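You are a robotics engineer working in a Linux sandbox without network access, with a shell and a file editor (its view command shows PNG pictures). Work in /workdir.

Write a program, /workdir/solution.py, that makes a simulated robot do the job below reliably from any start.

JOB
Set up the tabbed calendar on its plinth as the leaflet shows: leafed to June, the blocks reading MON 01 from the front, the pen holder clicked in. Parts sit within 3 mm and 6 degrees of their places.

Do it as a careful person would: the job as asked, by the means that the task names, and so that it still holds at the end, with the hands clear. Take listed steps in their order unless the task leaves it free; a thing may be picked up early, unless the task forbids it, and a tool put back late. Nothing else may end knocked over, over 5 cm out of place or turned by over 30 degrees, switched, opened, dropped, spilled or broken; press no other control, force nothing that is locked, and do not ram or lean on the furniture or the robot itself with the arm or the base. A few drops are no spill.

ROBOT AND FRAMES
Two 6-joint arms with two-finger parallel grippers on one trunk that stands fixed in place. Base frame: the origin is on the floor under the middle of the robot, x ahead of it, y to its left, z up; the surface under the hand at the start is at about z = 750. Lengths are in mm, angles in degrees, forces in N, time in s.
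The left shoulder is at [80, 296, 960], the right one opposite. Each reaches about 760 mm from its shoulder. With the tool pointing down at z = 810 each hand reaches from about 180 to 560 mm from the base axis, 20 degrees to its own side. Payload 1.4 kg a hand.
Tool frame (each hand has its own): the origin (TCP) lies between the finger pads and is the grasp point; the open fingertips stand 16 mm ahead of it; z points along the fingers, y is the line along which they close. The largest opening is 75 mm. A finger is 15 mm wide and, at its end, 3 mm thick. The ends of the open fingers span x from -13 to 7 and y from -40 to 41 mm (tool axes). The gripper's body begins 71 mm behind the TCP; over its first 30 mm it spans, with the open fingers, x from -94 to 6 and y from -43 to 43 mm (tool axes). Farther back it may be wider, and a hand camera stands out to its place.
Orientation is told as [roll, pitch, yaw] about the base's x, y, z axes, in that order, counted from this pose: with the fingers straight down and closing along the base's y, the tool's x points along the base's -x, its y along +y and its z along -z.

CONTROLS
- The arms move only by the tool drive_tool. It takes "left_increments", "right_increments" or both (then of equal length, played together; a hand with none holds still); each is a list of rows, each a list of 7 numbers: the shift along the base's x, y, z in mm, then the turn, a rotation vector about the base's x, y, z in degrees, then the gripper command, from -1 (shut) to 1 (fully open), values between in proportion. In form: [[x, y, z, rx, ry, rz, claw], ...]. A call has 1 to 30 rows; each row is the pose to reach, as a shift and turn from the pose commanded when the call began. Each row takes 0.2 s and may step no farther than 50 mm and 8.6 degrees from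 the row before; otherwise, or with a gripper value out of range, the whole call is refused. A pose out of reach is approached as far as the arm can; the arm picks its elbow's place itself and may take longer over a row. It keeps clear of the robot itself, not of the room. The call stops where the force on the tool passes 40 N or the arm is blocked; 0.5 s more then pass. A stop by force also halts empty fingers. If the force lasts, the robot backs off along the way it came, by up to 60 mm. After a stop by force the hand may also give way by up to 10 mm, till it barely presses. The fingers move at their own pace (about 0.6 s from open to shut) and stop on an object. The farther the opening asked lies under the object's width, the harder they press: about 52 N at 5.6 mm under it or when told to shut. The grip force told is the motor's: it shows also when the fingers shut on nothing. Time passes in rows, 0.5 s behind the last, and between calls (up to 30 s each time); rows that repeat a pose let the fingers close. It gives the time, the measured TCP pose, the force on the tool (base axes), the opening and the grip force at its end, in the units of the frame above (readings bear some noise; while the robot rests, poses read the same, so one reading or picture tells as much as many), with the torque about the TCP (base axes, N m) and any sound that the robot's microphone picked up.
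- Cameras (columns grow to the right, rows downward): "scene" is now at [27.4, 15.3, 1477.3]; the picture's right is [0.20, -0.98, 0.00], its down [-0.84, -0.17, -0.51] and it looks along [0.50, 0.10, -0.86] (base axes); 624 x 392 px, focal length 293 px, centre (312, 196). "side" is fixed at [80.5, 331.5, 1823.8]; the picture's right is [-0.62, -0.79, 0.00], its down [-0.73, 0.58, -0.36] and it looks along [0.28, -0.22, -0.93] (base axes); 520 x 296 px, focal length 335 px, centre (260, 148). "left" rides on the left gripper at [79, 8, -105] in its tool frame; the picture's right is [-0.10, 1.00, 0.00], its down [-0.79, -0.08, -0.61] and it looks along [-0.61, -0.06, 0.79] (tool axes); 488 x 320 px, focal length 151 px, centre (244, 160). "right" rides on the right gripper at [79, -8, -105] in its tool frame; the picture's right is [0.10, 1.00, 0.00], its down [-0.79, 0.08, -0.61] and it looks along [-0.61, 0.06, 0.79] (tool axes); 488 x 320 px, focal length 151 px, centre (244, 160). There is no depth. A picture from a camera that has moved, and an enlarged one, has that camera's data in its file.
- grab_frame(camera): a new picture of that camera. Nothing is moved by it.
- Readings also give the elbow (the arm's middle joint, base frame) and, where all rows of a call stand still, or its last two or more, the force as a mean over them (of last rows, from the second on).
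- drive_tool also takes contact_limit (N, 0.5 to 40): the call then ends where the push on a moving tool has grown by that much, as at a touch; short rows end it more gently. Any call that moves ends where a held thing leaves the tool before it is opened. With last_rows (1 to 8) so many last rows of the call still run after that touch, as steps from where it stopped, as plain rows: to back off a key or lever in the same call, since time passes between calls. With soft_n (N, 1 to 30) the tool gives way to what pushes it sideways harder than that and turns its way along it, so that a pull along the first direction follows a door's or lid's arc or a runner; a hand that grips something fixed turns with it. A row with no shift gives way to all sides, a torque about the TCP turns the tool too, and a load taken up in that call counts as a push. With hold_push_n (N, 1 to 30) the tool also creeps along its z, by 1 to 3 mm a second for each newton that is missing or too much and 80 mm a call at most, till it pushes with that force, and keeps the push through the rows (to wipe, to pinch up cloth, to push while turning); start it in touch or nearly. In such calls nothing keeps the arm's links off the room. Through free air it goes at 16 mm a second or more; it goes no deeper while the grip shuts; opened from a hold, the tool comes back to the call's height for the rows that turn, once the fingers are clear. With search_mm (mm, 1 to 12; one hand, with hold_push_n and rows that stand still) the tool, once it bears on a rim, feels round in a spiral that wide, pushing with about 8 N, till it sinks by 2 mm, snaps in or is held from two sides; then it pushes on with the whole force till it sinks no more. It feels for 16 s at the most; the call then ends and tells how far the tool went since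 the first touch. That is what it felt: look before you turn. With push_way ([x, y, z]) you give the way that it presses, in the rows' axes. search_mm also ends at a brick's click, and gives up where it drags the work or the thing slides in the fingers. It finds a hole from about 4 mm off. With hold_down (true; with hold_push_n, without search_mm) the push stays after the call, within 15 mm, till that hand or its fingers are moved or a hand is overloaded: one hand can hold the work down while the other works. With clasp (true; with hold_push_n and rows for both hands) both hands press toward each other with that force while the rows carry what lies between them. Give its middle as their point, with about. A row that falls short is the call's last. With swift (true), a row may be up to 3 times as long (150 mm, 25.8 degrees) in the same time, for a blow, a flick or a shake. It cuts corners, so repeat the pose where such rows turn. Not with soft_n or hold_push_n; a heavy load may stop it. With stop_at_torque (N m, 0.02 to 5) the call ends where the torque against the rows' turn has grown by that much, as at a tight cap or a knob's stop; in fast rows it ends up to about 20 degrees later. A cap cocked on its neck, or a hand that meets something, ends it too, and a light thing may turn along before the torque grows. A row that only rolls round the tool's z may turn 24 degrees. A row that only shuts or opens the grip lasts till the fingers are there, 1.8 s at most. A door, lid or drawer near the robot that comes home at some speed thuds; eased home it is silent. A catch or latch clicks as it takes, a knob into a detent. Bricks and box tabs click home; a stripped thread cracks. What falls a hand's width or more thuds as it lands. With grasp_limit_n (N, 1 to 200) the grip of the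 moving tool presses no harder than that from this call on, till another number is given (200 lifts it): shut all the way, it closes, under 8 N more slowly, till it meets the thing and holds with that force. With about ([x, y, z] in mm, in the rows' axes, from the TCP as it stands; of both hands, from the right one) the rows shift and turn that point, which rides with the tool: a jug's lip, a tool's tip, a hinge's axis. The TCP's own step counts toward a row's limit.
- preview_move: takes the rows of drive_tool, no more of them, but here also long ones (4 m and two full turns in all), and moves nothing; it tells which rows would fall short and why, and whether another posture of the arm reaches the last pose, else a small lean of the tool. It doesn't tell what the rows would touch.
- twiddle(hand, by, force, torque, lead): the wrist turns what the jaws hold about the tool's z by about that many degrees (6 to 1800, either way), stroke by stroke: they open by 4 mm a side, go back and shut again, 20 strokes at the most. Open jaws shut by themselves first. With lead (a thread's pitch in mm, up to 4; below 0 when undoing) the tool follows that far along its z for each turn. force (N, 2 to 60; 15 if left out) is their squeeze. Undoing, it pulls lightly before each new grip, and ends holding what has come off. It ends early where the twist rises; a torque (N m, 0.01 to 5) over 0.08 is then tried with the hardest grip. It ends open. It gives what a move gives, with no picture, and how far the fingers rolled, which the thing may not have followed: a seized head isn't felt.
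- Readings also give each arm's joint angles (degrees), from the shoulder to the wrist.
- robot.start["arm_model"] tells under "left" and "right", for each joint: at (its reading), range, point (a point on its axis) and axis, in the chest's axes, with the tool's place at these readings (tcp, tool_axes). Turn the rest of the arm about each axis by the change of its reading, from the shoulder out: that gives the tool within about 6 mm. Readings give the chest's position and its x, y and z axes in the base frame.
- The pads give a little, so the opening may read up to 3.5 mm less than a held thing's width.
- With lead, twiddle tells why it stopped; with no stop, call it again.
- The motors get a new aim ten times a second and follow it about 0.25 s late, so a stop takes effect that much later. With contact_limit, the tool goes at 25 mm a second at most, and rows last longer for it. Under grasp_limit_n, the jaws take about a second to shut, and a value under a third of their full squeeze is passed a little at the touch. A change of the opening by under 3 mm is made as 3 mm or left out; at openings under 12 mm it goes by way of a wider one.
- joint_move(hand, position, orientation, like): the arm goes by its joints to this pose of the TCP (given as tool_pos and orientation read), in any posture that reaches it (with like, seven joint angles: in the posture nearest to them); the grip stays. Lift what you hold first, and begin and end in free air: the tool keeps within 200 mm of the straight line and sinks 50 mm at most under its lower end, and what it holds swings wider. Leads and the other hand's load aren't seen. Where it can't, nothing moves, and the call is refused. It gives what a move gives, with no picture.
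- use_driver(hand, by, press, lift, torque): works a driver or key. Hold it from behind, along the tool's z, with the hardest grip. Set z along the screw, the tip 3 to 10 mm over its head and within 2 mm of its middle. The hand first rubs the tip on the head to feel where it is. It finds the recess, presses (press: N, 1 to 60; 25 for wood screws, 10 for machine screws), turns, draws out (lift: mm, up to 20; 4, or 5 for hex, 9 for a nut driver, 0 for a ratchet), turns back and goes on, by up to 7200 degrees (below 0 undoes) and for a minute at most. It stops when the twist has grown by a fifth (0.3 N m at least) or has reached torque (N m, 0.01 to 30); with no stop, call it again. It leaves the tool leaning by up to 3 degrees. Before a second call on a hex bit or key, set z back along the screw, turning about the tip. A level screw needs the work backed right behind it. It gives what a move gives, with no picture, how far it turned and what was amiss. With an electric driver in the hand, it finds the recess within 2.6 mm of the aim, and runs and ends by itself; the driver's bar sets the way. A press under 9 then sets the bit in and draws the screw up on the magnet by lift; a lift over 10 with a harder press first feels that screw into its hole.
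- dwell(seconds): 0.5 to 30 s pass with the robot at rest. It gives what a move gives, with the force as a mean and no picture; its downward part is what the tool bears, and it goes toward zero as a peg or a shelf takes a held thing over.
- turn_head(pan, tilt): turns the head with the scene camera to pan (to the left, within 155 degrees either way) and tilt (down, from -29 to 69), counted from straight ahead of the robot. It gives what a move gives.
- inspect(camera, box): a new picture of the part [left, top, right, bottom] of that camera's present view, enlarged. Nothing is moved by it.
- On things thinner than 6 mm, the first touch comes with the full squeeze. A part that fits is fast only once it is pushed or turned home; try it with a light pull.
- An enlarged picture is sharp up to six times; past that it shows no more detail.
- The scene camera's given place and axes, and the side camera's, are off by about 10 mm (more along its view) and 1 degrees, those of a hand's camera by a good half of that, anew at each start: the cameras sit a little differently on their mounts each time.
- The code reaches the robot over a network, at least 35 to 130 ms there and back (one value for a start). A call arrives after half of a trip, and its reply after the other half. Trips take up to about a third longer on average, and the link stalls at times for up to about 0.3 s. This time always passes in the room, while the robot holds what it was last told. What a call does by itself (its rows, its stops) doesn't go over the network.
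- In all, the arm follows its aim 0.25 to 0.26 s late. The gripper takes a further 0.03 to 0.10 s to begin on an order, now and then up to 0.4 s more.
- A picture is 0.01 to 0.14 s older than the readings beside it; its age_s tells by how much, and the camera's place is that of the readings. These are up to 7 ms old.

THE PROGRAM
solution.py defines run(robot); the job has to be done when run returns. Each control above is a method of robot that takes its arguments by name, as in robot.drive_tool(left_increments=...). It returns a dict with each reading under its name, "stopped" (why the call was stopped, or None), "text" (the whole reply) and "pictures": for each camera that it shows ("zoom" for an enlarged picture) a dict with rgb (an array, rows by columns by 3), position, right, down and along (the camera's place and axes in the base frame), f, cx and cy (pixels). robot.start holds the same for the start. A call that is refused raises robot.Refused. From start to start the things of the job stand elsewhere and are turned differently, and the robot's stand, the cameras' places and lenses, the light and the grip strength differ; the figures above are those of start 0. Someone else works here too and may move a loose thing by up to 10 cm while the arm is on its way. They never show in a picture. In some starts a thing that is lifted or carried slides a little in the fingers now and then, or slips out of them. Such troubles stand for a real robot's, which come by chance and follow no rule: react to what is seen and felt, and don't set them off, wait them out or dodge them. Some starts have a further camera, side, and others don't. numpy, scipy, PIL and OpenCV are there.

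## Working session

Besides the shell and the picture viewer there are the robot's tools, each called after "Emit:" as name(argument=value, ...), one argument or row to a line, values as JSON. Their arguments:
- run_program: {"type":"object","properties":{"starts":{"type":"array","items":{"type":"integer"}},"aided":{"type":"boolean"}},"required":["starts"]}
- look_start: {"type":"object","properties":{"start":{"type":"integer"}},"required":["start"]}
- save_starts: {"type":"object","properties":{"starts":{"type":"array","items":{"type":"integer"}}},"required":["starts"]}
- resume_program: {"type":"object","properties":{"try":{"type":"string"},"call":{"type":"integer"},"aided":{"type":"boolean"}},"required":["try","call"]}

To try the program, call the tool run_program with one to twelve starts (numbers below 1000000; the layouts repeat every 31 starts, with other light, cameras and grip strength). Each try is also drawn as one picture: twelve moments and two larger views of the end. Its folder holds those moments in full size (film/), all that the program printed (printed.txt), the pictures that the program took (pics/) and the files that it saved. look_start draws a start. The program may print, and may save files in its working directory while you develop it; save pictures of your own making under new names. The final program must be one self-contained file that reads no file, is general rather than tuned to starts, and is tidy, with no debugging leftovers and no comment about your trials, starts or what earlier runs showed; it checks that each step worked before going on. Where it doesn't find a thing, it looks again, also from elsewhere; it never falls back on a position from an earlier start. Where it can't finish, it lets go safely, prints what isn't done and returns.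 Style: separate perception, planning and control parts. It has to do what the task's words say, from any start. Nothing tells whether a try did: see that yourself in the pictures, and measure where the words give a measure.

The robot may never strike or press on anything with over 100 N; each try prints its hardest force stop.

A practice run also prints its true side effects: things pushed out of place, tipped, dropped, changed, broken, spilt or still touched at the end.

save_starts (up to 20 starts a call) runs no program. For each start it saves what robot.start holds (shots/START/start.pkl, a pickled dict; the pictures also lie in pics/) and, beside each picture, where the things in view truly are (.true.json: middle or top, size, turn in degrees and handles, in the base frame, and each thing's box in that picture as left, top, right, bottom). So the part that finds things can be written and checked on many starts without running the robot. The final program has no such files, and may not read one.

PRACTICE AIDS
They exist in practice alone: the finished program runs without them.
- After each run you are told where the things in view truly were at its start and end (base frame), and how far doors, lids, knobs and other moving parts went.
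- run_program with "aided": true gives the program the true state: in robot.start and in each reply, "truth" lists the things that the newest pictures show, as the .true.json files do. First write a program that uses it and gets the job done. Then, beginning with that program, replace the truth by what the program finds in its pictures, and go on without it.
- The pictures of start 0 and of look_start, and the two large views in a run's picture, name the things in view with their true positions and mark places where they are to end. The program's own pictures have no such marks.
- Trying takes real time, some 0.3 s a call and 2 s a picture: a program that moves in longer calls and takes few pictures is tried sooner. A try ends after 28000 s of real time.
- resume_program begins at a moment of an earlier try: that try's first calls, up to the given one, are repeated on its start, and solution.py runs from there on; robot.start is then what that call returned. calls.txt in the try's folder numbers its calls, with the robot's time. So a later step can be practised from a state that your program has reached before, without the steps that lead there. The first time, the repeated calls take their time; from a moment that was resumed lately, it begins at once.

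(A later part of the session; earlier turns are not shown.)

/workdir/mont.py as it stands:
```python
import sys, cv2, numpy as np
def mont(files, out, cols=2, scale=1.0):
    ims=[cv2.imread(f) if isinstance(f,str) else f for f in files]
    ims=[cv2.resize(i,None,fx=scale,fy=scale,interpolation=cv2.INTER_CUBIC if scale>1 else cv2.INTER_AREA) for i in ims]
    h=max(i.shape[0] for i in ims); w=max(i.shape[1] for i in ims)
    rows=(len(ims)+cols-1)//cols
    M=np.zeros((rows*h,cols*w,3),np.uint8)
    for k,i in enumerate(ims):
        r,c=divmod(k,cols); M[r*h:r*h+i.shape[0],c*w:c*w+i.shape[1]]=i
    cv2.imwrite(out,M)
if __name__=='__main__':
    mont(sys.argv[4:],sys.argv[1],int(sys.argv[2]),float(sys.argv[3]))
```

```bash
cd /workdir && cat src/plans.py
```

```text
from room import *
# ======================================================================
# Planning: where things stand, and how the hands take and move them
# ======================================================================


class Layout(Room):
    """The poses of the things on the desk, kept together with the room that they take up."""

    def __init__(self):
        super().__init__()
        self.poses, self.bases = {}, {}

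    def __getitem__(self, name):
        return self.poses[name]

    def note(self, name, frame):
        """Notes a thing's pose; what stands on it moves along."""
        riders = {each: frame @ inverse(self[name]) @ self[each] for each, base in self.bases.items() if base == name}
        self.poses[name] = frame
        self.put(name, frame, *SHAPES[name])
        if name in SEATS:
            self.bases[name] = self.base_under(frame)
        elif name == "calendar" and tilt_of(frame) > 45:
            self.bases[name] = "plinth"
            self.add(name, frame @ BACK_BOARD, BACK_BOARD_BOX)
        elif name == "calendar":
            self.bases[name] = "pad"
        for each, moved in riders.items():
            self.note(each, moved)

    def note_taken(self, name):
        self.remove(name)
        self.bases.pop(name, None)

    def base_under(self, frame):
        for base in {"plinth", "rack"} & self.poses.keys():
            if (np.abs(place_of(inverse(self[base]) @ frame)) < np.subtract(SHAPES[base][0][1], 5))[:2].all():
                return base
        return "pad"

    def socket_of(self, name):
        """The rack or the plinth, if this is a rod that stands in its hole there; else None."""
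        base = self.bases.get(name)
        if (name, base) not in SOCKETS:
            return None
        local = inverse(self[base] @ SOCKETS[name, base][0]) @ self[name]
        return base if length(local[:2, 3]) < 5 and tilt_of(local) < 15 else None

    def on_plinth(self, name):
        """A thing's pose in the plinth's frame."""
        return inverse(self["plinth"]) @ self[name]

    def corners(self, *names):
        """The corners of each box of these things."""
        return [transform(frame, box_corners(-half, half)) for name in names for frame, half in self.groups.get(name, ())]

    def seat(self, name):
        return self["plinth"] @ SEATS[name]

    def note_pad(self, frame):
        """Also closes the desk round the pad: the leaflet behind it, and the odds and ends beside it."""
        self.poses["pad"] = frame
        self.put("desk", frame, ([-1500, -900, -700], [1500, 900, 0]))
        self.put("surroundings", frame, ([-1500, 205, 0], [270, 900, 40]), ([610, -170, 0], [1500, 900, 45]),
                 ([-900, -70, 0], [-650, 900, 325]))
        self.put("leaflet", frame @ offset(0, 175, -5) @ pose(rx(-25)), ([-220, 0, 0], [270, 200, 340]))


def balls_of(name, grip, spacing=20):
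    """A thing as balls in the tool frame, when the tool has this pose in the thing's frame."""
    return moved_balls(inverse(grip), np.concatenate([surface_balls(*box, spacing) for box in SHAPES[name]]))


def tent_balls(grip):
    """The same for the calendar with its back board swung out."""
    return np.r_[balls_of("calendar", grip), moved_balls(inverse(grip) @ BACK_BOARD, surface_balls(*BACK_BOARD_BOX, 20))]


def tip_at(rotation, place):
    return pose(rotation, place - rotation @ FINGERTIP)


FOOT_OPENING = 58.0
FOOT_POSTURES = [(slant, dip) for dip in (30, 35, 39, 43) for slant in (32, 24)]


def foot_grip(slant, dip=0.0):
    """The left hand on the calendar's lower edge, coming so many degrees from its left and from above."""
    return tip_at(rz(25 - slant) @ rx(-dip) @ rz(-25) @ axes_from(Y, -Z), np.array([-80, FOOT + 19, -4.4]))


def foot_approach(slant, dip):
    """From the front, till the lower finger is under the edge that overhangs the riser; then up."""
    under = shifted(foot_grip(slant, dip), [0, -3 - 0.1 * dip, -23.5]) @ offset(y=-FOOT_OPENING / 2)
    steps = ((-45, 60), (-28, 0), (0, 0), (11, 32), (15, 70), (15, 145))
    return [shifted(under, way * rz(-slant) @ Y + up * Z) for way, up in steps]


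def ring_grip(x=22.0, y=-2.0, z=-1.0, slant=57.0, lean=35.0):
    """The right hand on the calendar's rings, coming from the right; x, y and z place its fingertips."""
    return tip_at(rx(lean) @ rz(-slant) @ axes_from(-Y, Z), np.array([x, y, z]))


RING_LOOKS = (ring_grip(20, -50, -3, 15, 85) @ offset(z=-150), ring_grip(125, -60, 85, 50))
RING_APPROACH = (ring_grip(55, 35, 60, 50), ring_grip(38, 40, 20), ring_grip(22, 25))


def foot_overhangs(layout):
    """Whether the calendar lies level, with room for a finger under its lower edge."""
    lying = layout["calendar"]
    finger = np.array([[*transform(lying, [-80, FOOT + 10, -24]), 11]])
    return tilt_of(lying) < 8 and min(layout.gaps(finger, ("calendar",)).values()) > 0


def handover_poses():
    """Poses of the calendar in which the left hand may offer it."""
    for roll, height, y, x, yaw in itertools.product((20, 35), (960, 1000), (50, 0, 100), (460, 420, 380), (-130, -140, -120)):
        yield pose(rz(yaw) @ ry(roll), [x, y, height]) @ offset(y=85)


def leaf_pose(month, posture, angle, beside=0.0):
    """The shut fingers behind a month's tab, in the standing calendar's frame, with its leaf at this angle."""
    side = 1 - 2 * (month % 2)
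    yaw, pitch = (np.interp(angle, (5, 80), ends) for ends in zip(*posture))
    rotation = STANDING[:3, :3].T @ axes_from(rz(-side * yaw) @ ry(-side * pitch) @ X * -side, side * Z)
    touch = [np.interp(angle, (0, 50, 90, 166), values)
             for values in ((4.5, 4.5, -22, -23), (0, 5 * side, 5 * side, 0), (-4, -4, -2, -2))]
    tab = rx(-angle) @ [side * (TAB_END - 1 + beside), tab_corners(month)[:, 1].mean(), 2]
    return pose(rotation, tab - rotation @ touch)


def leaf_stroke(month, posture):
    """The hand's poses for turning one leaf: ready, beside the tab, behind it, over the top and away."""
    behind = np.degrees(10 / tab_corners(month)[:, 1].mean())
    steps = [(22, 45), (behind, 28), *((angle, 0) for angle in np.r_[behind, 4:198:8]), (180, 45)]
    return [leaf_pose(month, posture, *step) for step in steps]


# How far the fingers point back and down: at the tab, and over the top.
LEAF_POSTURES = [((yaw, pitch), (top, 15)) for top in (30, 41, 19, 52) for pitch in (22, 29, 36) for yaw in (35, 45, 25, 15)]


def nudge_touches(way, end):
    """Poses of the shut fingers, in the standing calendar's frame, that touch its front board for a push along way.

    To draw it forward, they reach behind that board at its right end (1) or its left end (-1).
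    """
    if way[1] > 0:
        spot, heading, yaws, sides = [0, -150, FRONT_FACE], Y, (0, 15, -15, 30, -30), (1, -1)
    elif way[1] < 0:
        spot, heading, yaws, sides = [end * (HALF_WIDTH - 12), -140, -12], -end * X, (0, 8, -8), [end]
    else:
        spot, heading, yaws, sides = [end * HALF_WIDTH, -122, -1], way, (0, 15, -15, 30, -30), [end]
    for pitch, yaw, side in itertools.product((25, 35, 45, 55), yaws, sides):
        sine, cosine = np.sin(np.radians(pitch)), np.cos(np.radians(pitch))
        rotation = axes_from(cosine * rz(yaw) @ heading - sine * Z, side * Z)
        yield inverse(STANDING) @ tip_at(rotation, transform(STANDING, spot) - 3 * sine * heading)


def nudge_stroke(touch, way):
    """The hand's poses for such a push: ready, before the touch, and touching."""
    heading = unit((STANDING @ touch)[:3, 2] * [1, 1, 0])
    return [shifted(touch, step @ STANDING[:3, :3]) for step in (40 * Z - 47 * heading - 8 * way, -8 * way, 0 * way)]


def rib_grip(way, lean):
    """A fingertip in each of the plinth's grooves."""
    depth = RECESS_DEPTH - 8 * np.sin(np.radians(abs(lean)))
    return tip_at(ry(lean) @ rz(way) @ TOOL_DOWN, GROOVES.mean(0) * Y - depth * Z)


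RIB_GRIPS = [rib_grip(way, lean) for lean in (0, 9, -9, 16, -16) for way in (0, 180)]


def can_set_on(arm, plinth):
    """Whether this arm has the reach to stand the calendar on a plinth in this pose, even if it sags in the fingers."""
    return arm.hand.room_at(shifted(plinth @ SETTING @ ring_grip(y=3, lean=26), 45 * Z)) > 10


def plinth_ways(layout, setter):
    """Ways to turn the plinth toward the robot and bring it within the setter's reach, as lists of its poses.

    The fuller turns come first. It is turned where it stands if there is room, else drawn from under the
    calendar and turned in the air.
    """
    start, pad = layout["plinth"], layout["pad"]
    body = balls_of("plinth", np.eye(4))
    askew = abs(wrap(yaw_of(start) - yaw_of(pad)))

    def free(frames):
        return all(min(layout.gaps(moved_balls(frame, body), ("plinth", "desk")).values()) > 6 for frame in frames)

    def raised(frame):
        """Up, and toward the robot where nothing stands in the way."""
        rises = ([shifted(frame, share * (62 * Z - back * pad[:3, 1])) for share in (0.1, 0.4, 0.7, 1)] for back in (35, 15, 0))
        return next(filter(free, rises), [None])[-1]

    slides = (shifted(start, right * pad[:3, 0]) for right in range(0, 70, 10))
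    slid = next((frame for frame in slides if raised(frame) is not None), None)
    rise = None if slid is None else [shifted(start, 6 * Z), shifted(slid, 6 * Z), raised(slid)]
    for short, y, x, sign in itertools.product((0, 5, 20, 45, 80), (25, 5, -15, -40), (37, 15, 60), (1, -1)):
        end = pad @ pose(rz(sign * short), [x, y, PLINTH_TOP - PAD_TOP])
        if short < max(askew - 4, 1) and can_set_on(setter, end) and free([end]):
            low = [shifted(nudged(start, share * difference(end, start)), 6 * Z) for share in np.linspace(0, 1, 7)]
            if free(low[1:]):
                yield [*low, end]
            angle, above = wrap(yaw_of(end) - yaw_of(start)), raised(end)
            for whole in (angle, angle - 360 * np.sign(angle)) if rise and above is not None else ():
                turning = [pose(rz(yaw_of(start) + part), transform(pad, [35, min(y - 25, -15), 80])) for part in np.linspace(0, whole, 9)]
                yield [*rise, *turning, above, shifted(end, 6 * Z), end]


def plan_plinth_move(layout, arms):
    """The arm, its grip and the plinth's poses on the way, or None."""
    def suits(arm, grip, frames):
        return arm.merit([frame @ grip for frame in frames], FULL_OPENING, ("plinth",), spare=3, gap=5) >= 1

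    start = layout["plinth"]
    holds = [(arm, grip) for grip in RIB_GRIPS for arm in arms if suits(arm, grip, [start, shifted(start, 25 * Z)])]
    return next(((arm, grip, way) for way in plinth_ways(layout, arms[1]) for arm, grip in holds if suits(arm, grip, way[::-1])), None)


# Leafing draws the calendar to the left and to the front, so it is set down a little to the right and behind.
SETTING = offset(2.6, 0.6) @ STANDING
CALENDAR_FEET = np.array([[x, FOOT, -3] for x in (-70, 70)] + [transform(BACK_BOARD, [0, FOOT - HINGE[1], -3])])
CALENDAR_WAIST = np.array([[x, FOOT / 2, 0] for x in (-50, 50)])


def setting_error(calendar, points):
    """How far (mm) these points of the calendar are from where it is to be set, given its pose in the plinth's frame."""
    return float(np.linalg.norm(transform(calendar, points) - transform(SETTING, points), axis=1).max())


def calendar_miss(calendar):
    """The shift that takes the calendar's middle to its place, given its pose in the plinth's frame."""
    return (transform(STANDING, CALENDAR_WAIST) - transform(calendar, CALENDAR_WAIST)).mean(0) * [1, 1, 0]


def in_grooves(calendar):
    misses = transform(calendar, CALENDAR_FEET) - transform(STANDING, CALENDAR_FEET)
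    return bool(((misses > [-7, -4, -4.5]) & (misses < [7, 6, 2.5])).all())


LOW_THINGS = ("desk", "plinth", "rack", *BLOCK_SIZES)
BLOCK_GRIPS = [tip_at(axes_from(z, y), 1.5 * z) for axis in np.eye(3) for y in (axis, -axis)
               for z in turn(np.outer(range(0, 360, 15), y)) @ np.roll(axis, 1)]
BLOCK_TWISTS = [pose(rx(lean) @ rz(yaw), abs(lean) / 2.5 * Z) for lean in (0, 15, -15) for yaw in (0, 14, -14, 28, -28)]
BLOCK_STOPS = [pose(lying, 15 * Z) for lying in (np.eye(3), rx(90), rx(-90), ry(90), ry(-90))]
TAKING_SPARE, LEAVING_SPARE = 16.0, 6.0


def hover_for(name):
    return 70.0 if name == "pen" else 45.0


def opening_for(name, grip, spare=0.0):
    return min(float(np.abs(grip[:3, 1]) @ PART_SIZES[name]) + spare, FULL_OPENING)


def grip_merit(pilot, name, frame, grip, spare):
    """As Pilot.merit, for taking or leaving a small part in this pose; an upright hand counts for more."""
    goal = frame @ grip
    tilt = angle_between(goal[:3, 2], -Z)
    if tilt > (52 if name in BLOCK_SIZES else 77) or abs(goal[2, 1]) > 0.45:
        return -9.0
    opening = opening_for(name, grip, spare)
    merit = pilot.merit([goal, shifted(goal, hover_for(name) * Z)], opening, (name, *LOW_THINGS), spare=22, gap=18)
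    if merit > 0:
        merit = min(merit, pilot.clearance(pilot.hand.joints_for(goal), opening, (name,)) / 4)
    return merit * (1 - tilt / 200)


class Move:
    """How a small part is taken and where it goes.

    grip is the hand's pose in the part's frame, once the part is turned by twist where it stands:
    a round part is only thought so, a block is turned by the closing fingers. These come to it
    opened by spare more than its width. The part ends at the pose end in the frame of base, which
    is the plinth or the pad. dips lists the ways in which it can be felt into its seat.
    """

    def __init__(self, name, arm, grip, twist, spare, base, end, dips=()):
        self.name, self.arm, self.grip, self.twist, self.spare = name, arm, grip, twist, spare
        self.base, self.end, self.dips, self.misses = base, end, list(dips), 0


def twisted(frame, twist):
    return shifted(twist @ pose(frame), place_of(frame))


def resting_poses(layout, name, stances, near=None):
    """Poses in which a part may be put down on the pad for a new grip, in one of these stances after the other."""
    near = place_of(layout[name] if near is None else near)
    spots = transform(layout["pad"], [[x, y, 0] for x in range(-350, 400, 40) for y in range(-110, 60, 40)])
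    radius = 75 if name == "pen" else 62
    free = [spot for spot in spots if min(layout.gaps(np.array([[*spot + 15 * Z, radius]]), (name, "desk")).values()) > 0]
    free.sort(key=lambda spot: length(spot - near) + 0.5 * abs(spot[0] - 400))
    for stance, spot, yaw in itertools.product(stances, free[:7:3], range(0, 360, 30)):
        yield pose(rz(yaw), spot) @ stance


def dip_poses(name, end, way):
    """A part's poses, in the plinth's frame, for feeling it into its seat by drawing it this way.

    It is tilted so that its foremost corner is lowest: over the seat, dipped in, drawn against the walls, and set upright.
    """
    if name in BLOCK_SIZES:
        corner, slope, above = BLOCK_SIZES[name] / 2 * (way - Z), 4.3 / BLOCK_SIZES[name] * way, 0
    else:
        corner, slope, above = PEG_RADIUS * way, 0.26 * way, PEG_LENGTH / 2 + 0.5
    tilted, home = turn(np.degrees(np.cross(Z, slope))), place_of(end) + corner + above * Z
    return [pose(rotation @ end[:3, :3], home + ahead * unit(way) + up * Z - rotation @ corner)
            for rotation, ahead, up in ((tilted, -7, 11), (tilted, -7, 0.5), (tilted, 5, 0), (np.eye(3), 3.5, 0))]


def drawing_way(dip):
    return unit((place_of(dip[2]) - place_of(dip[1])) * [1, 1, 0])


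def lowest_height(name, frame):
    if name == "holder":
        return float(frame[2, 3] - PEG_RADIUS * length(frame[:2, 2]))
    return float(transform(frame, box_corners(*SHAPES[name][0]))[:, 2].min())


def plan_dips(layout, arm, name, end, grip):
    """The ways in which a part can be felt into its seat in this grip. The holder is held best across the pads."""
    across = unit((end @ grip)[:3, 1] * [1, 1, 0])
    across *= -np.sign(across @ [-0.3, 1, 0])
    ways = np.array([[-1, -1, 0], [1, -1, 0], [-1, 1, 0], [1, 1, 0]]) if name in BLOCK_SIZES else [
        rz(angle) @ across for angle in (0, 180, 90, -90)]
    for dip in (dip_poses(name, end, way) for way in ways):
        if all(grip_merit(arm, name, layout["plinth"] @ frame, grip, 0) > 0.2 for frame in dip[1:3]):
            yield dip


def corner_rise(name, frame):
    """How far a block's most raised corner stands above its place, given its pose in the plinth's frame."""
    corners = box_corners(*SHAPES[name][0])
    return float((transform(frame, corners) - transform(SEATS[name], corners))[:, 2].max())


def in_a_pocket(frame):
    return any(length(place_of(frame) - place_of(SEATS[name])) < 5 for name in POCKETS)


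def plan_block_move(layout, arms, name):
    """A block's next move: into its pocket, or onto the pad where no one grip does for both ends."""
    def usable(frame, holds, spare, least):
        merits = {(arm, k): grip_merit(arm, name, frame, BLOCK_GRIPS[k], spare) for arm, k in holds}
        return {hold: merit for hold, merit in merits.items() if merit > least}

    def shared(first, second):
        return max((hold for hold in first if hold in second), key=lambda hold: min(first[hold], second[hold]), default=None)

    every = list(itertools.product(arms, range(len(BLOCK_GRIPS))))
    seating = usable(layout.seat(name), every, LEAVING_SPARE, 0)
    seating = {(arm, k): merit for (arm, k), merit in seating.items()
               if any(plan_dips(layout, arm, name, SEATS[name], BLOCK_GRIPS[k]))}
    pocketed = in_a_pocket(layout.on_plinth(name))
    takes = [(twist, TAKING_SPARE + 0.4 * length(rotvec_of(twist))) for twist in (BLOCK_TWISTS[:1] if pocketed else BLOCK_TWISTS)]
    for least, (twist, spare) in itertools.product((0.35, 0.0), [*takes, (np.eye(4), LEAVING_SPARE)]):
        end = {hold: merit for hold, merit in seating.items() if merit > least}
        start = end and usable(twisted(layout[name], twist), every, spare, least)
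        if hold := shared(start, end):
            arm, grip = hold[0], BLOCK_GRIPS[hold[1]]
            return Move(name, arm, grip, twist, spare, "plinth", SEATS[name], plan_dips(layout, arm, name, SEATS[name], grip))
        for stop in resting_poses(layout, name, BLOCK_STOPS[:3] if name == "weekday" else BLOCK_STOPS) if start else ():
            hold = shared(start, usable(stop, start, TAKING_SPARE, least))
            if hold and (pocketed or tilt_of(layout[name]) - tilt_of(stop) > 45 or usable(stop, end, TAKING_SPARE, least)):
                return Move(name, hold[0], BLOCK_GRIPS[hold[1]], twist, spare, "pad", inverse(layout["pad"]) @ stop)
    return None


def plan_retreat(layout, move):
    """A move that takes a held block to the pad, turned much as in its seat, so that it can be gripped anew; or None."""
    name, seat = move.name, layout.seat(move.name)
    for stop in sorted(resting_poses(layout, name, BLOCK_STOPS[:1], seat), key=lambda each: abs(wrap(yaw_of(each) - yaw_of(seat)))):
        if grip_merit(move.arm.empty_handed(), name, stop, move.grip, LEAVING_SPARE) > 0.3:
            return Move(name, move.arm, move.grip, move.twist, move.spare, "pad", inverse(layout["pad"]) @ stop)
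    return None


def has_fallen(name, frame):
    return name in ROD_SIZES and tilt_of(frame) > 45


def upright_rod_grips(name):
    turns = [ry(tilt) @ TOOL_DOWN for tilt in (0, -8, -15, -22, -30, -37, -45, 15, 30, 45)]
    return [pose(each, {"holder": 33, "pen": 92}[name] * Z - each @ [-4, 0, 4]) for each in turns]


def fallen_rod_grips(name):
    """Grips whose fingertips stop just short of what the rod lies on. The holder is also taken by its ends."""
    heights, depth = {"holder": ((33, 45), 7.5), "pen": ((85, 115, 45), 3.0)}[name]
    grips = [tip_at(ry(side * tilt) @ TOOL_DOWN, height * Z - side * (depth - 8 * abs(np.cos(np.radians(tilt)))) * X)
             for height in heights for tilt in (50, 60, 75, 90, 110, 130) for side in (-1, 1)]
    return grips + [tip_at(axes_from(X, side * Z), 28 * Z + depth * X) for side in (-1, 1) if name == "holder"]


def plan_rod_move(layout, arms, name):
    """The next move of the holder or the pen. An upright hand sees and holds them best.

    A fallen holder is stood up on the pad first. Where no one grip does for both ends, a rod is laid down anew.
    """
    def usable(frame, holds, least=0.0):
        """For each hold that will do, its best twists with their merits."""
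        twists = [pose(turn(angle * frame[:3, 2])) for angle in range(0, 360, 15)]
        merits = {(arm, k): np.array([grip_merit(arm, name, twisted(frame, twist), grips[k], spare) for twist in twists])
                  for arm, k in holds}
        return {hold: [(twists[i], each[i]) for i in np.argsort(-each)[:6] if each[i] > least]
                for hold, each in merits.items() if each.max() > least}

    def moves_to(base, frame):
        options = []
        for (arm, k), ends in usable(frame, start).items():
            twist, first = start[arm, k][0]
            for last, second in ends:
                move = Move(name, arm, grips[k], twist, spare, base, inverse(layout[base]) @ twisted(frame, last))
                options.append((min(first, second, 0.4) + tilt_of(move.end @ move.grip) / 150, move))
        return [move for _, move in sorted(options, key=lambda each: -each[0])]

    fallen = has_fallen(name, layout[name])
    grips, spare = (fallen_rod_grips(name), 13) if fallen else (upright_rod_grips(name), 24)
    every = list(itertools.product(arms, range(len(grips))))
    start = usable(layout[name], every)
    stand = next(resting_poses(layout, name, [np.eye(4)]), None) if fallen and name == "holder" else None
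    base, goal = ("plinth", layout.seat(name)) if stand is None else ("pad", stand)
    for move in moves_to(base, goal):
        plugged = (name, base) == ("holder", "plinth")
        move.dips = list(plan_dips(layout, move.arm, name, move.end, move.grip)) if plugged else []
        if move.dips or not plugged:
            return move
    ends = usable(goal, every, 0.25) if fallen and start else {}
    stops = [(max(each[0][1] for each in found.values()), stop) for stop in resting_poses(layout, name, STANCES[name][:1])
             if (found := usable(stop, ends))]
    return next((move for _, stop in sorted(stops, key=lambda each: -each[0]) for move in moves_to("pad", stop)), None)


def plan_bedding(layout, arms):
    """An arm, and the pose in the holder's frame in which its shut fingertips lie across the rim; or None."""
    for arm in arms:
        touches = (pose(rz(yaw)) @ tip_at(TOOL_DOWN, RIM) for yaw in range(0, 360, 20))
        touch = arm.best(touches, lambda each: [shifted(layout["holder"] @ each, up * Z) for up in (0, 40)],
                         opening=0, ignore=("holder",), spare=25)
        if touch is not None and arm.hand.room_at(layout["holder"] @ touch) > 14:
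            return arm, touch
    return None


def bedding_forces(touch):
    """The forces on the rim, in the holder's frame. Their line circles the collar's middle, but never leaves the collar."""
    line = unit(PEG_LENGTH * Z - transform(touch, FINGERTIP))
    rocking = [26 * line + rz(angle) @ X * (3 - angle / 400) for angle in range(0, 720, 90)]
    return [12 * line, 20 * line, 26 * line, *rocking, 26 * line, 12 * line, 0 * line]


def sits_in_seat(name, frame):
    """Whether a part, given in the plinth's frame, is where it belongs. The pen leans as it will."""
    shift, angle = {"holder": (5, 3.5), "pen": (6, 9)}.get(name, (3.2, 6.5))
    turned = length(rotvec_of(frame)) if name in BLOCK_SIZES else tilt_of(frame)
    return length(place_of(frame) - place_of(SEATS[name])) < shift and turned < angle
```

```bash
cd /workdir && cat dev/wrap.py; cat rs; cat sd; ls runs | tail -15; ls runs/110_start146 | head -40
```

```text
import sys; sys.path.insert(0,'/workdir/dev')
from lab3 import *
#!/bin/bash
# rs RUN CALL [RUN CALL ...] : make solution.py resume from the state whose clock matches; no args: plain dev wrapper
cp /workdir/dev/wrap.py /workdir/solution.py
if [ -n "$1" ]; then l=""; while [ -n "$1" ]; do l="$l'/workdir/runs/$1/state_$2.pkl',"; shift 2; done
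echo "def run(robot): resume(robot,pick(robot,[$l]))" >> /workdir/solution.py; fi
exit 0
#!/bin/bash
for x in $(ls -d /workdir/runs/$1*); do echo "== $(basename $x)"; grep -E '^## (at|move|TROUBLE|DROPPED)|HALT' $x/log.txt | awk '{a[NR]=$0} END{for(i=1;i<=NR;i++){ if (a[i+1]~/DROPPED/||a[i+2]~/DROPPED/||a[i-1]~/DROPPED/) continue; print a[i]}}' | sed -E 's/ +/ /g; s/^## //; s/\[ /[/g; s/ t [0-9.]+ .*//; s/\. / /g; s/\.\]/]/g; s/DROPPED ([a-z]+) .* call/D \1/; s/^(at|move) [a-z]+/ \1/' | uniq -w 45 | cut -c1-150| awk '/^ move/{printf " |%s",$0;next}{printf "\n%s",$0}' | tail -n +2; echo; grep '^## ' $x/log.txt | grep -E 'cale\[' | tail -1 | sed -E 's/.* t [0-9.]+ /END /; s/ +/ /g; s/\[ /[/g'; done
108_start133
108_start134
109_start125
110_start135
110_start136
110_start137
110_start138
110_start139
110_start140
110_start141
110_start142
110_start143
110_start144
110_start145
110_start146
calls.txt
dbg_015_sight_block_weekday.jpg
dbg_016_sight_block_weekday.jpg
dbg_017_sight_block_weekday.jpg
dbg_018_sight_block_weekday.jpg
dbg_098_sight_block_weekday.jpg
dbg_099_sight_base.jpg
dbg_105_trouble_right.jpg
dbg_106_trouble_head.jpg
dbg_110_trouble_right.jpg
dbg_111_trouble_head.jpg
dbg_115_trouble_right.jpg
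dbg_116_trouble_head.jpg
dbg_128_measure_grip.jpg
dbg_133_sight_block_white.jpg
dbg_134_sight_base.jpg
dbg_149_sight_block_red.jpg
dbg_150_sight_base.jpg
dbg_163_trouble_right.jpg
dbg_164_trouble_head.jpg
film
film.png
hover_237.pkl
hover_329.pkl
hover_391.pkl
hover_433.pkl
hover_462.pkl
hover_535.pkl
joints.txt
log.txt
pics
printed.txt
solution.py
state_119.pkl
state_120.pkl
state_132.pkl
state_144.pkl
state_158.pkl
state_168.pkl
state_179.pkl
```

```bash
cd /workdir && ./sd 110_start146; grep -n '^## ' runs/110_start146/log.txt | cut -c1-220 | sed -n '1,200p' | grep -n -i -E 'trouble|move|white' | head -30; cat tr
```

```text
== 110_start146
TROUBLE seat_white the right hand was held up call 258
TROUBLE seat_holder the pen holder did not sink into its hole call 446
END cube[-0.3 0.4 -0.3] 0/0 cale[0.6 0.7 -0.8] 0/76 bloc[-0.4 0.4 -0.3] 0/0 cube[0.7 0.4 -0.3] 0/0 pen[0.4 -1.7 0. ] 16/2 hold[0.4 0.3 0. ] 165/0
32:140:## is_seated_white False [ 364.2  206.9  -12.2    1.5   -4.1 -107.3] call 254 t 317.6 cale[-0.4  0.7 -0.8] 0/76 bloc[-0.4  0.4 -0.3] 0/0
33:142:## TROUBLE seat_white the right hand was held up call 258 t 323.3 [0.0, 51.0]
34:145:## is_seated_white False [ 364.   206.5  -12.2    0.9   -4.5 -107.3] call 266 t 329.2 cale[-0.4  0.7 -0.8] 0/76 bloc[-0.4  0.4 -0.3] 0/0
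35:147:## TROUBLE seat_white the right hand was held up call 269 t 334.3 [0.0, 51.0]
36:150:## is_seated_white False [ 364.   206.5  -12.3    0.5   -4.7 -107.3] call 277 t 340.2 cale[-0.4  0.7 -0.8] 0/76 bloc[-0.4  0.4 -0.3] 0/0
37:152:## TROUBLE seat_white the right hand was held up call 280 t 345.3 [0.0, 51.0]
38:155:## is_seated_white False [ 364.1  206.5  -12.3    0.3   -4.8 -107.3] call 288 t 351.2 cale[-0.4  0.7 -0.8] 0/76 bloc[-0.4  0.4 -0.3] 0/0
39:158:## seat_white None  call 295 t 361.3 
40:162:## is_seated_white False [ 359.6  200.    -2.6    2.    -3.5 -107.8] call 299 t 366.5 cale[-0.4  0.7 -0.8] 0/76 bloc[-0.4  0.4 -0.3] 0/0
41:164:## seat_white None  call 305 t 374.6 
42:167:## is_seated_white False [ 365.5  208.8  -14.9   -5.2   -8.1 -107.2] call 308 t 377.4 cale[-0.4  0.7 -0.8] 0/76 bloc[-0.4  0.4 -0.3] 0/0
43:174:## hover white right true-believed [2.5 2.5 1.1] tilt 12 12 toolz [-0.4  0.1 -0.9] grip [ 2.5  0.1 -2.3 -0.5  2.7 -0.3] call 329
44:177:## askew white False 0.1 [-0.2  0.2  1.2] 1.0 [0.5 0.1 1.4] true -0.3 0
45:178:## seat_white None  call 340 t 413.2 
46:181:## is_seated_white True [-0.3 -1.2  0.1 -0.9  0.2 -0.1] call 344 t 418.5 cube[-0.3 -0.6 -0.3] 0/0 cale[-0.4  0.7 -0.8] 0/76 bloc[-0.4  0.4 -0.3] 0/0
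57:218:## TROUBLE seat_holder the pen holder did not sink into its hole call 446 t 528.2 [0.0, 17.9]
73:268:## is_seated_white True [-0.4 -1.2  0.2 -1.   0.3  0.1] call 555 t 633.0 cube[-0.3  0.4 -0.3] 0/0 cale[ 0.6  0.7 -0.8] 0/76 bloc[-0.4  0.4 -0.3] 0/0 cube[ 0.7  0.4 -0.3] 0/0 pen[ 0.4 -1.7  0. ] 16/2 hold[0.4 0.3 0. ]
#!/bin/bash
# tr RUN from to
awk -v a=$2 -v b=$3 '{ if ($1 ~ /^[0-9]+$/) { if ($1>b) exit; p=($1>=a) } if (p) print }' /workdir/runs/$1/trace.txt | sed -E 's#/send2##; s/ +/ /g; s/\[ /[/g' | cut -c1-170
```

```bash
cd /workdir && cat src/cell.py && python3 mont.py /tmp/m.png 3 0.6 runs/110_start146/dbg_105* runs/110_start146/dbg_110* runs/110_start146/dbg_115* runs/110_start146/dbg_106* runs/110_start146/dbg_111* runs/110_start146/dbg_116*
```

```text
from plans import *
# ======================================================================
# Control: the robot at its desk
# ======================================================================


class Trouble(Exception):
    """A step did not work."""


def need(condition, what):
    if not condition:
        raise Trouble(what)


class Arm(Pilot):
    """A hand with its camera and its planner."""

    def __init__(self, link, name, room):
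        hand = Hand(link, name)
        super().__init__(hand, HandCamera(hand), room)
        self.name, self.side = name, 1 if name == "left" else -1
        self.rest = pose(TOOL_DOWN, [250, self.side * 490, 1010])
        self.calibrated, self.width = False, 0.0

    def park(self):
        """Takes the hand out of the head's view; what it carries keeps its tilt."""
        if self.carries:
            ways = itertools.product((0, 30, -30, 60, -60), (400, 340, 460), self.side * np.array([420, 340, 260]), (1020, 980))
            self.go(self.best(pose(rz(yaw) @ self.hand.pose[:3, :3], place) for yaw, *place in ways), pace=0.6)
        if not self.carries and not self.parked:
            self.load = self.load[:0]
            self.go(self.rest)

    @property
    def parked(self):
        return length(difference(self.rest, self.hand.pose)) < 25

    def sight(self, model, guess, least, slack=0.0, hidden=()):
        """As Camera.sight, for a part that may have moved by slack (mm)."""
        doubt = self.hand.doubt_at(place_of(guess)) + slack * np.array([1, 1, 0.3, 0.1, 0.1, 0.4])
        return self.camera.sight(model, guess, doubt, least, hidden)

    def close_in(self, grip, before, within=1.0):
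        """Comes to rest exactly on the pose before a grip, then goes straight on to the grip."""
        hand = self.hand
        need(hand.glide(before, pace=0.6), f"the {self.name} hand was held up")
        hand.settle(before, within=np.multiply(within, FINE), tries=4)
        need(hand.glide(grip, pace=0.3), f"the {self.name} hand was held up")
        hand.settle(grip, within=np.multiply(1.5 * within, FINE), tries=2)

    def holds(self, width, leeway=2.5):
        return abs(self.hand.opening - width) < leeway

    def carry(self, balls):
        self.load, self.width = balls, self.hand.opening

    @property
    def carries(self):
        """Whether what the hand took is still between its fingers."""
        return len(self.load) > 0 and self.holds(self.width)

    def back_off(self):
        """Frees a hand that carries nothing from whatever it touches."""
        hand = self.hand
        if not self.carries and not self.parked:
            self.let_go(hand.opening + 14 if hand.claw == -1 and hand.opening > 1.5 else hand.opening)
        self.load = self.load if self.carries else self.load[:0]

    def put_down(self, spots):
        """Lets go of the load just over the spot where it can be brought lowest."""
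        for height, spot in itertools.product(range(10, 260, 10), spots):
            goal = pose(self.hand.pose, spot + height * Z)
            if self.merit([goal], spare=1, gap=1) > 0 and self.go(goal, pace=0.5):
                return self.let_go(self.hand.opening + 25)

    def let_go(self, opening, back=50.0):
        self.hand.relax()
        self.hand.open_to(opening)
        self.load = self.load[:0]
        self.hand.glide(self.hand.pose @ offset(z=-back), pace=0.5)

    def telling_pose(self, target):
        """Of some free poses that show the target, the one that tells most about the joints' offsets."""
        options = []
        for _ in range(60):
            yaw, pitch, roll = self.chance.uniform([-15, 10, -85], [85, 55, 85]) * [-self.side, -1, 1]
            goal = self.camera.aimed(rz(yaw) @ ry(pitch) @ rz(roll) @ TOOL_DOWN, target, self.chance.uniform(260, 320))
            if self.merit([goal], spare=14, gap=55) >= 1:
                spread = self.hand.spread_at(self.hand.joints_for(goal), place_of(goal))
                travel = np.abs(self.hand.joints_for(goal) - self.hand.joints).max()
                options.append((np.linalg.slogdet(spread)[1] - travel / 250, goal))
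        return max(options, key=lambda option: option[0])[1] if options else None

    def calibrate(self, plinth, hidden=()):
        """Learns the camera's mount and the joints' offsets by looking at the plinth from several sides."""
        self.hand.forget_offsets()
        measured, looks = self.camera.measure_mount(), 0
        for _ in range(10):
            goal = self.telling_pose(place_of(plinth))
            if goal is not None and self.go(goal):
                measured = measured or self.camera.measure_mount()
                seen = self.sight(EDGES["plinth"], plinth, 0.65, hidden=hidden)
                if measured and seen is not None:
                    self.hand.learn_offsets(seen, plinth)
                    looks += 1
            if looks == 5:
                break
        need(looks >= 3, f"the {self.name} hand could not see the plinth")
```

View /tmp/m.png

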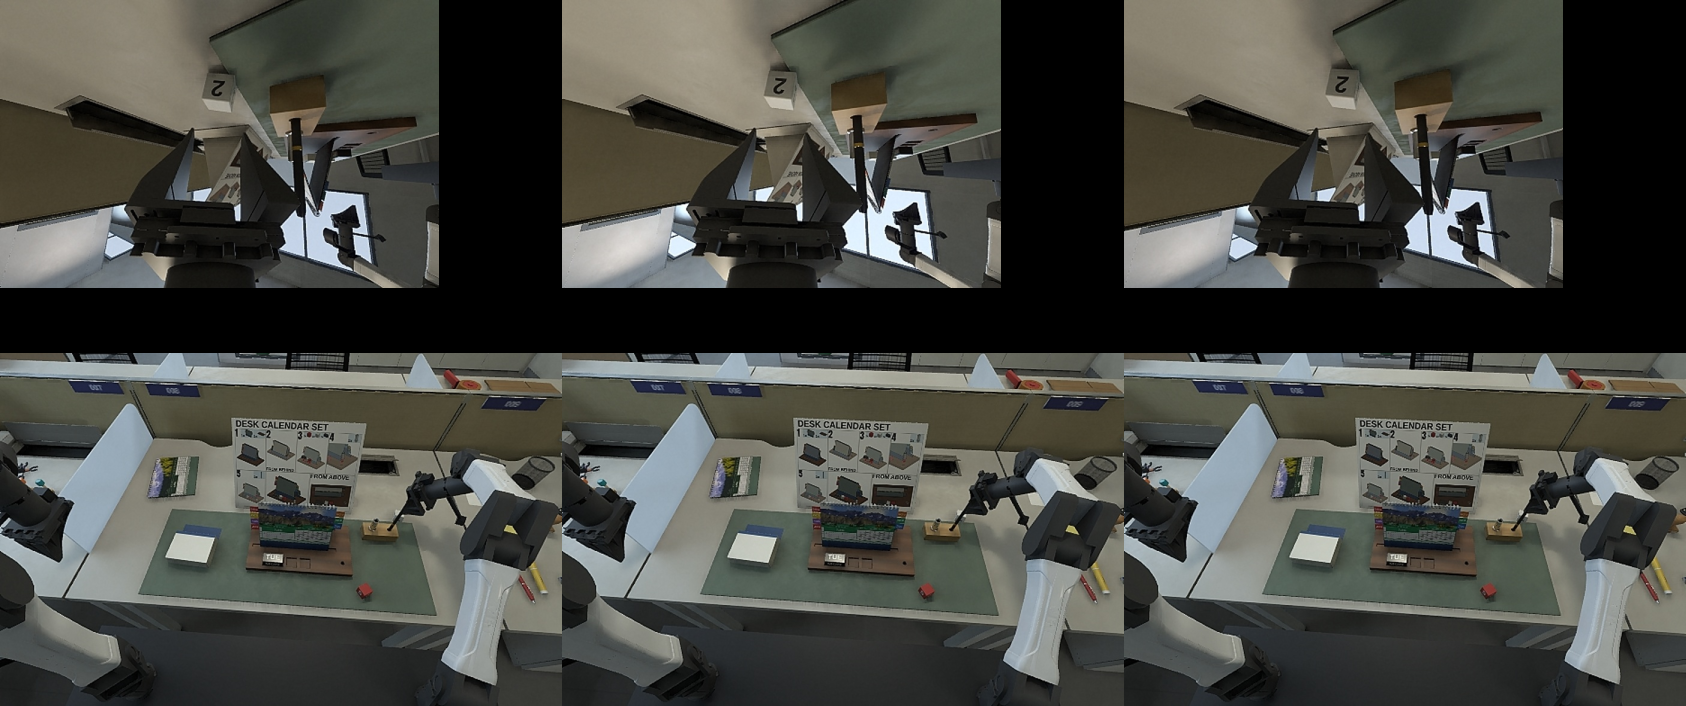

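```bash
cd /workdir && ./tr 110_start146 254 312; sed -n 138,176p runs/110_start146/log.txt | cut -c1-200
```

```text
256 320.4 r 1 grasp/open_to [263.0, -491.4, 1014.7] [1.8, -1.5, 2.3] w 51.0 0.0 F [0.8, -1.1, 0.1] 
257 323.3 r 11 grasp/go [605.4, -379.0, 829.0] [-0.6, -43.3, 61.0] w 51.0 0.1 F [3.0, -1.6, -0.4] 
261 324.5 r 1 let_go/relax [605.6, -379.2, 829.1] [-0.7, -43.3, 61.0] w 51.0 0.0 F [2.9, -1.7, 0.4] 
262 325.2 r 1 let_go/open_to [605.6, -379.2, 829.0] [-0.7, -43.3, 61.0] w 51.0 0.0 F [2.0, -1.1, 0.5] 
263 326.4 r 3 let_go/glide [586.8, -409.8, 863.9] [-0.8, -43.1, 61.0] w 51.0 0.0 F [-3.0, 2.3, -1.7] 
264 329.2 r 11 park/go [265.0, -490.3, 1009.3] [2.0, -1.1, 2.2] w 51.0 0.0 F [3.3, -1.6, 2.7] 
267 331.4 r 1 grasp/open_to [265.0, -490.2, 1009.2] [2.1, -1.1, 2.2] w 51.0 0.1 F [2.9, -0.7, 1.5] 
268 334.3 r 11 grasp/go [604.0, -380.5, 831.0] [0.3, -43.6, 60.2] w 51.0 0.1 F [-10.1, 4.6, -0.9] 
272 335.5 r 1 let_go/relax [601.3, -381.5, 827.5] [0.9, -43.5, 59.8] w 51.0 0.1 F [7.1, -2.8, -0.8] 
273 336.2 r 1 let_go/open_to [599.4, -380.6, 824.6] [1.5, -43.4, 59.4] w 51.0 0.2 F [4.7, -2.8, -0.3] 
274 337.4 r 3 let_go/glide [581.0, -408.4, 858.9] [1.8, -43.5, 59.1] w 51.0 0.0 F [0.3, 0.4, -1.4] 
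275 340.2 r 11 park/go [263.1, -493.9, 1012.7] [1.8, -1.2, 2.2] w 51.0 0.1 F [4.1, -2.6, 2.5] 
278 342.5 r 1 grasp/open_to [263.1, -493.8, 1012.6] [1.8, -1.2, 2.2] w 51.0 0.0 F [2.4, -1.9, 1.2] 
279 345.3 r 11 grasp/go [606.5, -376.1, 831.1] [0.9, -43.3, 60.0] w 51.0 0.0 F [-0.4, 0.1, -0.1] 
283 346.4 r 1 let_go/relax [608.3, -376.3, 831.0] [0.4, -43.5, 60.6] w 51.0 0.0 F [6.6, -3.4, -0.3] 
284 347.2 r 1 let_go/open_to [607.7, -376.5, 830.2] [0.6, -43.4, 60.4] w 51.0 0.1 F [3.3, -1.4, 0.3] 
285 348.4 r 3 let_go/glide [590.3, -406.0, 860.8] [1.2, -43.6, 59.8] w 51.0 0.1 F [-2.1, 0.4, -1.3] 
286 351.2 r 11 park/go [261.8, -489.0, 1010.9] [2.0, -1.0, 2.3] w 51.0 0.0 F [3.9, -1.7, 2.3] 
289 353.4 r 1 grasp/open_to [261.4, -489.1, 1010.6] [2.1, -0.9, 2.2] w 51.0 0.1 F [2.9, -2.1, 0.7] 
290 357.6 r 18 grasp/go [599.2, -376.9, 842.7] [2.3, 42.1, -115.6] w 51.0 0.1 F [-7.8, 4.4, 0.9] 
291 358.4 r 1 grasp/go [606.0, -374.1, 836.5] [-0.7, 43.2, -120.0] w 51.0 0.0 F [-6.4, 3.6, 1.4] 
293 359.4 r 1 let_go/relax [606.0, -374.1, 836.9] [-0.6, 43.2, -119.9] w 51.0 0.1 F [1.5, -2.3, 0.2] 
294 360.1 r 1 let_go/open_to [606.0, -374.2, 836.8] [-0.6, 43.2, -119.9] w 51.0 0.0 F [1.0, 0.2, -0.7] 
295 361.3 r 3 let_go/glide [590.5, -404.0, 873.7] [-0.4, 43.1, -120.1] w 51.0 0.2 F [3.4, -0.5, -2.2] 
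296 365.7 r 18 park/go [271.4, -487.5, 1008.9] [3.1, -1.4, -0.9] w 51.0 0.0 F [4.1, -2.4, 2.4] 
297 366.5 r 1 park/go [262.1, -489.7, 1012.8] [2.2, -0.9, 2.5] w 51.0 0.0 F [0.9, 0.4, 0.5] 
300 368.8 r 1 grasp/open_to [262.1, -489.6, 1012.8] [2.2, -0.9, 2.5] w 51.0 0.1 F [2.8, -1.4, 1.3] 
301 371.6 r 11 grasp/go [598.5, -373.7, 839.3] [-0.9, -43.6, 60.8] w 51.0 0.1 F [-6.4, 2.4, 0.5] 
303 372.6 r 1 let_go/relax [598.3, -375.6, 839.5] [-1.0, -43.5, 60.8] w 51.0 0.1 F [-2.0, 1.4, -0.2] 
304 373.4 r 1 let_go/open_to [598.4, -374.5, 839.6] [-1.0, -43.5, 60.9] w 51.0 0.1 F [1.6, -0.7, 0.3] 
305 374.6 r 3 let_go/glide [581.1, -403.9, 874.7] [-0.8, -43.5, 60.5] w 51.0 0.0 F [3.2, -1.1, -1.4] 
306 377.4 r 11 park/go [263.6, -490.2, 1010.7] [2.0, -1.2, 2.2] w 51.0 0.0 F [2.8, -0.7, 1.8] 
309 379.3 r 1 grasp/open_to [263.6, -490.2, 1010.7] [2.0, -1.2, 2.2] w 51.0 0.1 F [3.1, -1.6, 2.0] 
310 382.4 r 12 grasp/go [603.6, -370.4, 828.1] [-2.4, -21.9, 0.7] w 51.0 0.0 F [-9.1, 1.6, -0.3] 
312 383.4 r 1 close_in/glide [600.4, -373.0, 803.6] [-2.6, -22.5, 1.1] w 51.0 0.0 F [6.7, -0.3, -0.4] 
 [102] sight_large_plinth 0.7 69 [ 0.  -0.  -0.1  0.   0.  -0. ] wk 0.61
 [103] sight_block_white 0.88 24 [ 0.2 -0.  -0.   0.2  0.8  0.5] wk 0.58
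## is_seated_white False [ 364.2  206.9  -12.2    1.5   -4.1 -107.3] call 254 t 317.6 cale[-0.4  0.7 -0.8] 0/76 bloc[-0.4  0.4 -0.3] 0/0
 [104] sight_block_white 0.96 43 [ 0.  -1.6 -1.7  2.2  7.1 -0.7] wk 0.93
## TROUBLE seat_white the right hand was held up call 258 t 323.3 [0.0, 51.0]
 [107] sight_large_plinth 0.7 69 [ 0.   0.  -0.1  0.   0.   0. ] wk 0.61
 [108] sight_block_white 0.91 25 [-0.5  0.3 -0.   0.   0.5  0.1] wk 0.59
## is_seated_white False [ 364.   206.5  -12.2    0.9   -4.5 -107.3] call 266 t 329.2 cale[-0.4  0.7 -0.8] 0/76 bloc[-0.4  0.4 -0.3] 0/0
 [109] sight_block_white 0.96 43 [-0.6 -2.7 -2.3  2.   6.7 -0.9] wk 0.93
## TROUBLE seat_white the right hand was held up call 269 t 334.3 [0.0, 51.0]
 [112] sight_large_plinth 0.7 69 [ 0.   0.  -0.1  0.   0.  -0. ] wk 0.61
 [113] sight_block_white 0.91 25 [-0.1  0.1 -0.  -0.   0.2  0. ] wk 0.58
## is_seated_white False [ 364.   206.5  -12.3    0.5   -4.7 -107.3] call 277 t 340.2 cale[-0.4  0.7 -0.8] 0/76 bloc[-0.4  0.4 -0.3] 0/0
 [114] sight_block_white 0.96 43 [ 0.8 -2.1 -1.7  1.8  6.1 -0.6] wk 0.93
## TROUBLE seat_white the right hand was held up call 280 t 345.3 [0.0, 51.0]
 [117] sight_large_plinth 0.7 69 [ 0.  -0.  -0.1  0.   0.   0. ] wk 0.61
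 [118] sight_block_white 0.91 25 [-0.1  0.  -0.  -0.1  0.1  0. ] wk 0.55
## is_seated_white False [ 364.1  206.5  -12.3    0.3   -4.8 -107.3] call 288 t 351.2 cale[-0.4  0.7 -0.8] 0/76 bloc[-0.4  0.4 -0.3] 0/0
 [119] sight_block_white 0.81 24 [-1.6 -3.4 10.1  1.3 -1.4  0.3] wk 0.75
 [120] sight_block_white 0.8 24 [-1.4 -3.5 10.   1.1 -2.4  0.3] wk 0.75
## seat_white None  call 295 t 361.3 
 [121] sight_large_plinth 0.7 69 [-0.  -0.  -0.1  0.   0.  -0. ] wk 0.61
 [122] sight_block_white 0.86 24 [-4.8  7.9 -0.4 -1.9  0.8 -1.1] wk 0.58
 [123] sight_block_white 0.86 24 [-3.6  7.  -2.3 -3.2 -1.8 -0.7] wk 0.58
## is_seated_white False [ 359.6  200.    -2.6    2.    -3.5 -107.8] call 299 t 366.5 cale[-0.4  0.7 -0.8] 0/76 bloc[-0.4  0.4 -0.3] 0/0
 [124] sight_block_white 0.97 43 [  7.7  -5.8 -12.2   3.5   6.8  -0.4] wk 0.95
## seat_white None  call 305 t 374.6 
 [125] sight_large_plinth 0.7 69 [ 0.   0.  -0.1  0.   0.   0. ] wk 0.61
 [126] sight_block_white 0.93 25 [ 0.9 -0.   0.  -1.1 -0.7  0.6] wk 0.58
## is_seated_white False [ 365.5  208.8  -14.9   -5.2   -8.1 -107.2] call 308 t 377.4 cale[-0.4  0.7 -0.8] 0/76 bloc[-0.4  0.4 -0.3] 0/0
 [127] sight_block_white 0.83 37 [ 0.1 -3.3 -0.1 -0.7 -1.1  0.1] wk 0.76
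 [128] measure_grip 0.48 8 [-0.1 -0.4  1.1  0.  -0.5 -0.1] wk 0.28
 [129] measure_grip 0.93 14 [-3.1 -0.1  0.5  0.3  1.3 -0.5] wk 0.93
 [130] measure_grip 0.93 14 [ 0.4  0.2 -1.  -0.   1.4  0.1] wk 0.49
 [131] sight_plinth_past_white 0.94 66 [ 0.4 -0.1  0.3  0.3  0.1 -0.3] wk 0.93
 [132] sight_plinth_past_white 0.77 38 [-0.3  0.4  0.1  0.1  0.1  0.2] wk 0.67
## hover white right true-believed [2.5 2.5 1.1] tilt 12 12 toolz [-0.4  0.1 -0.9] grip [ 2.5  0.1 -2.3 -0.5  2.7 -0.3] call 329
 [133] sight_block_white 1.0 28 [-1.2  0.6  1.3  1.8  0.1  0.1] wk 1.0
 [134] sight_base 0.8 36 [-0.6  1.1  1.   0.7  0.2 -0.1] wk 0.75
```

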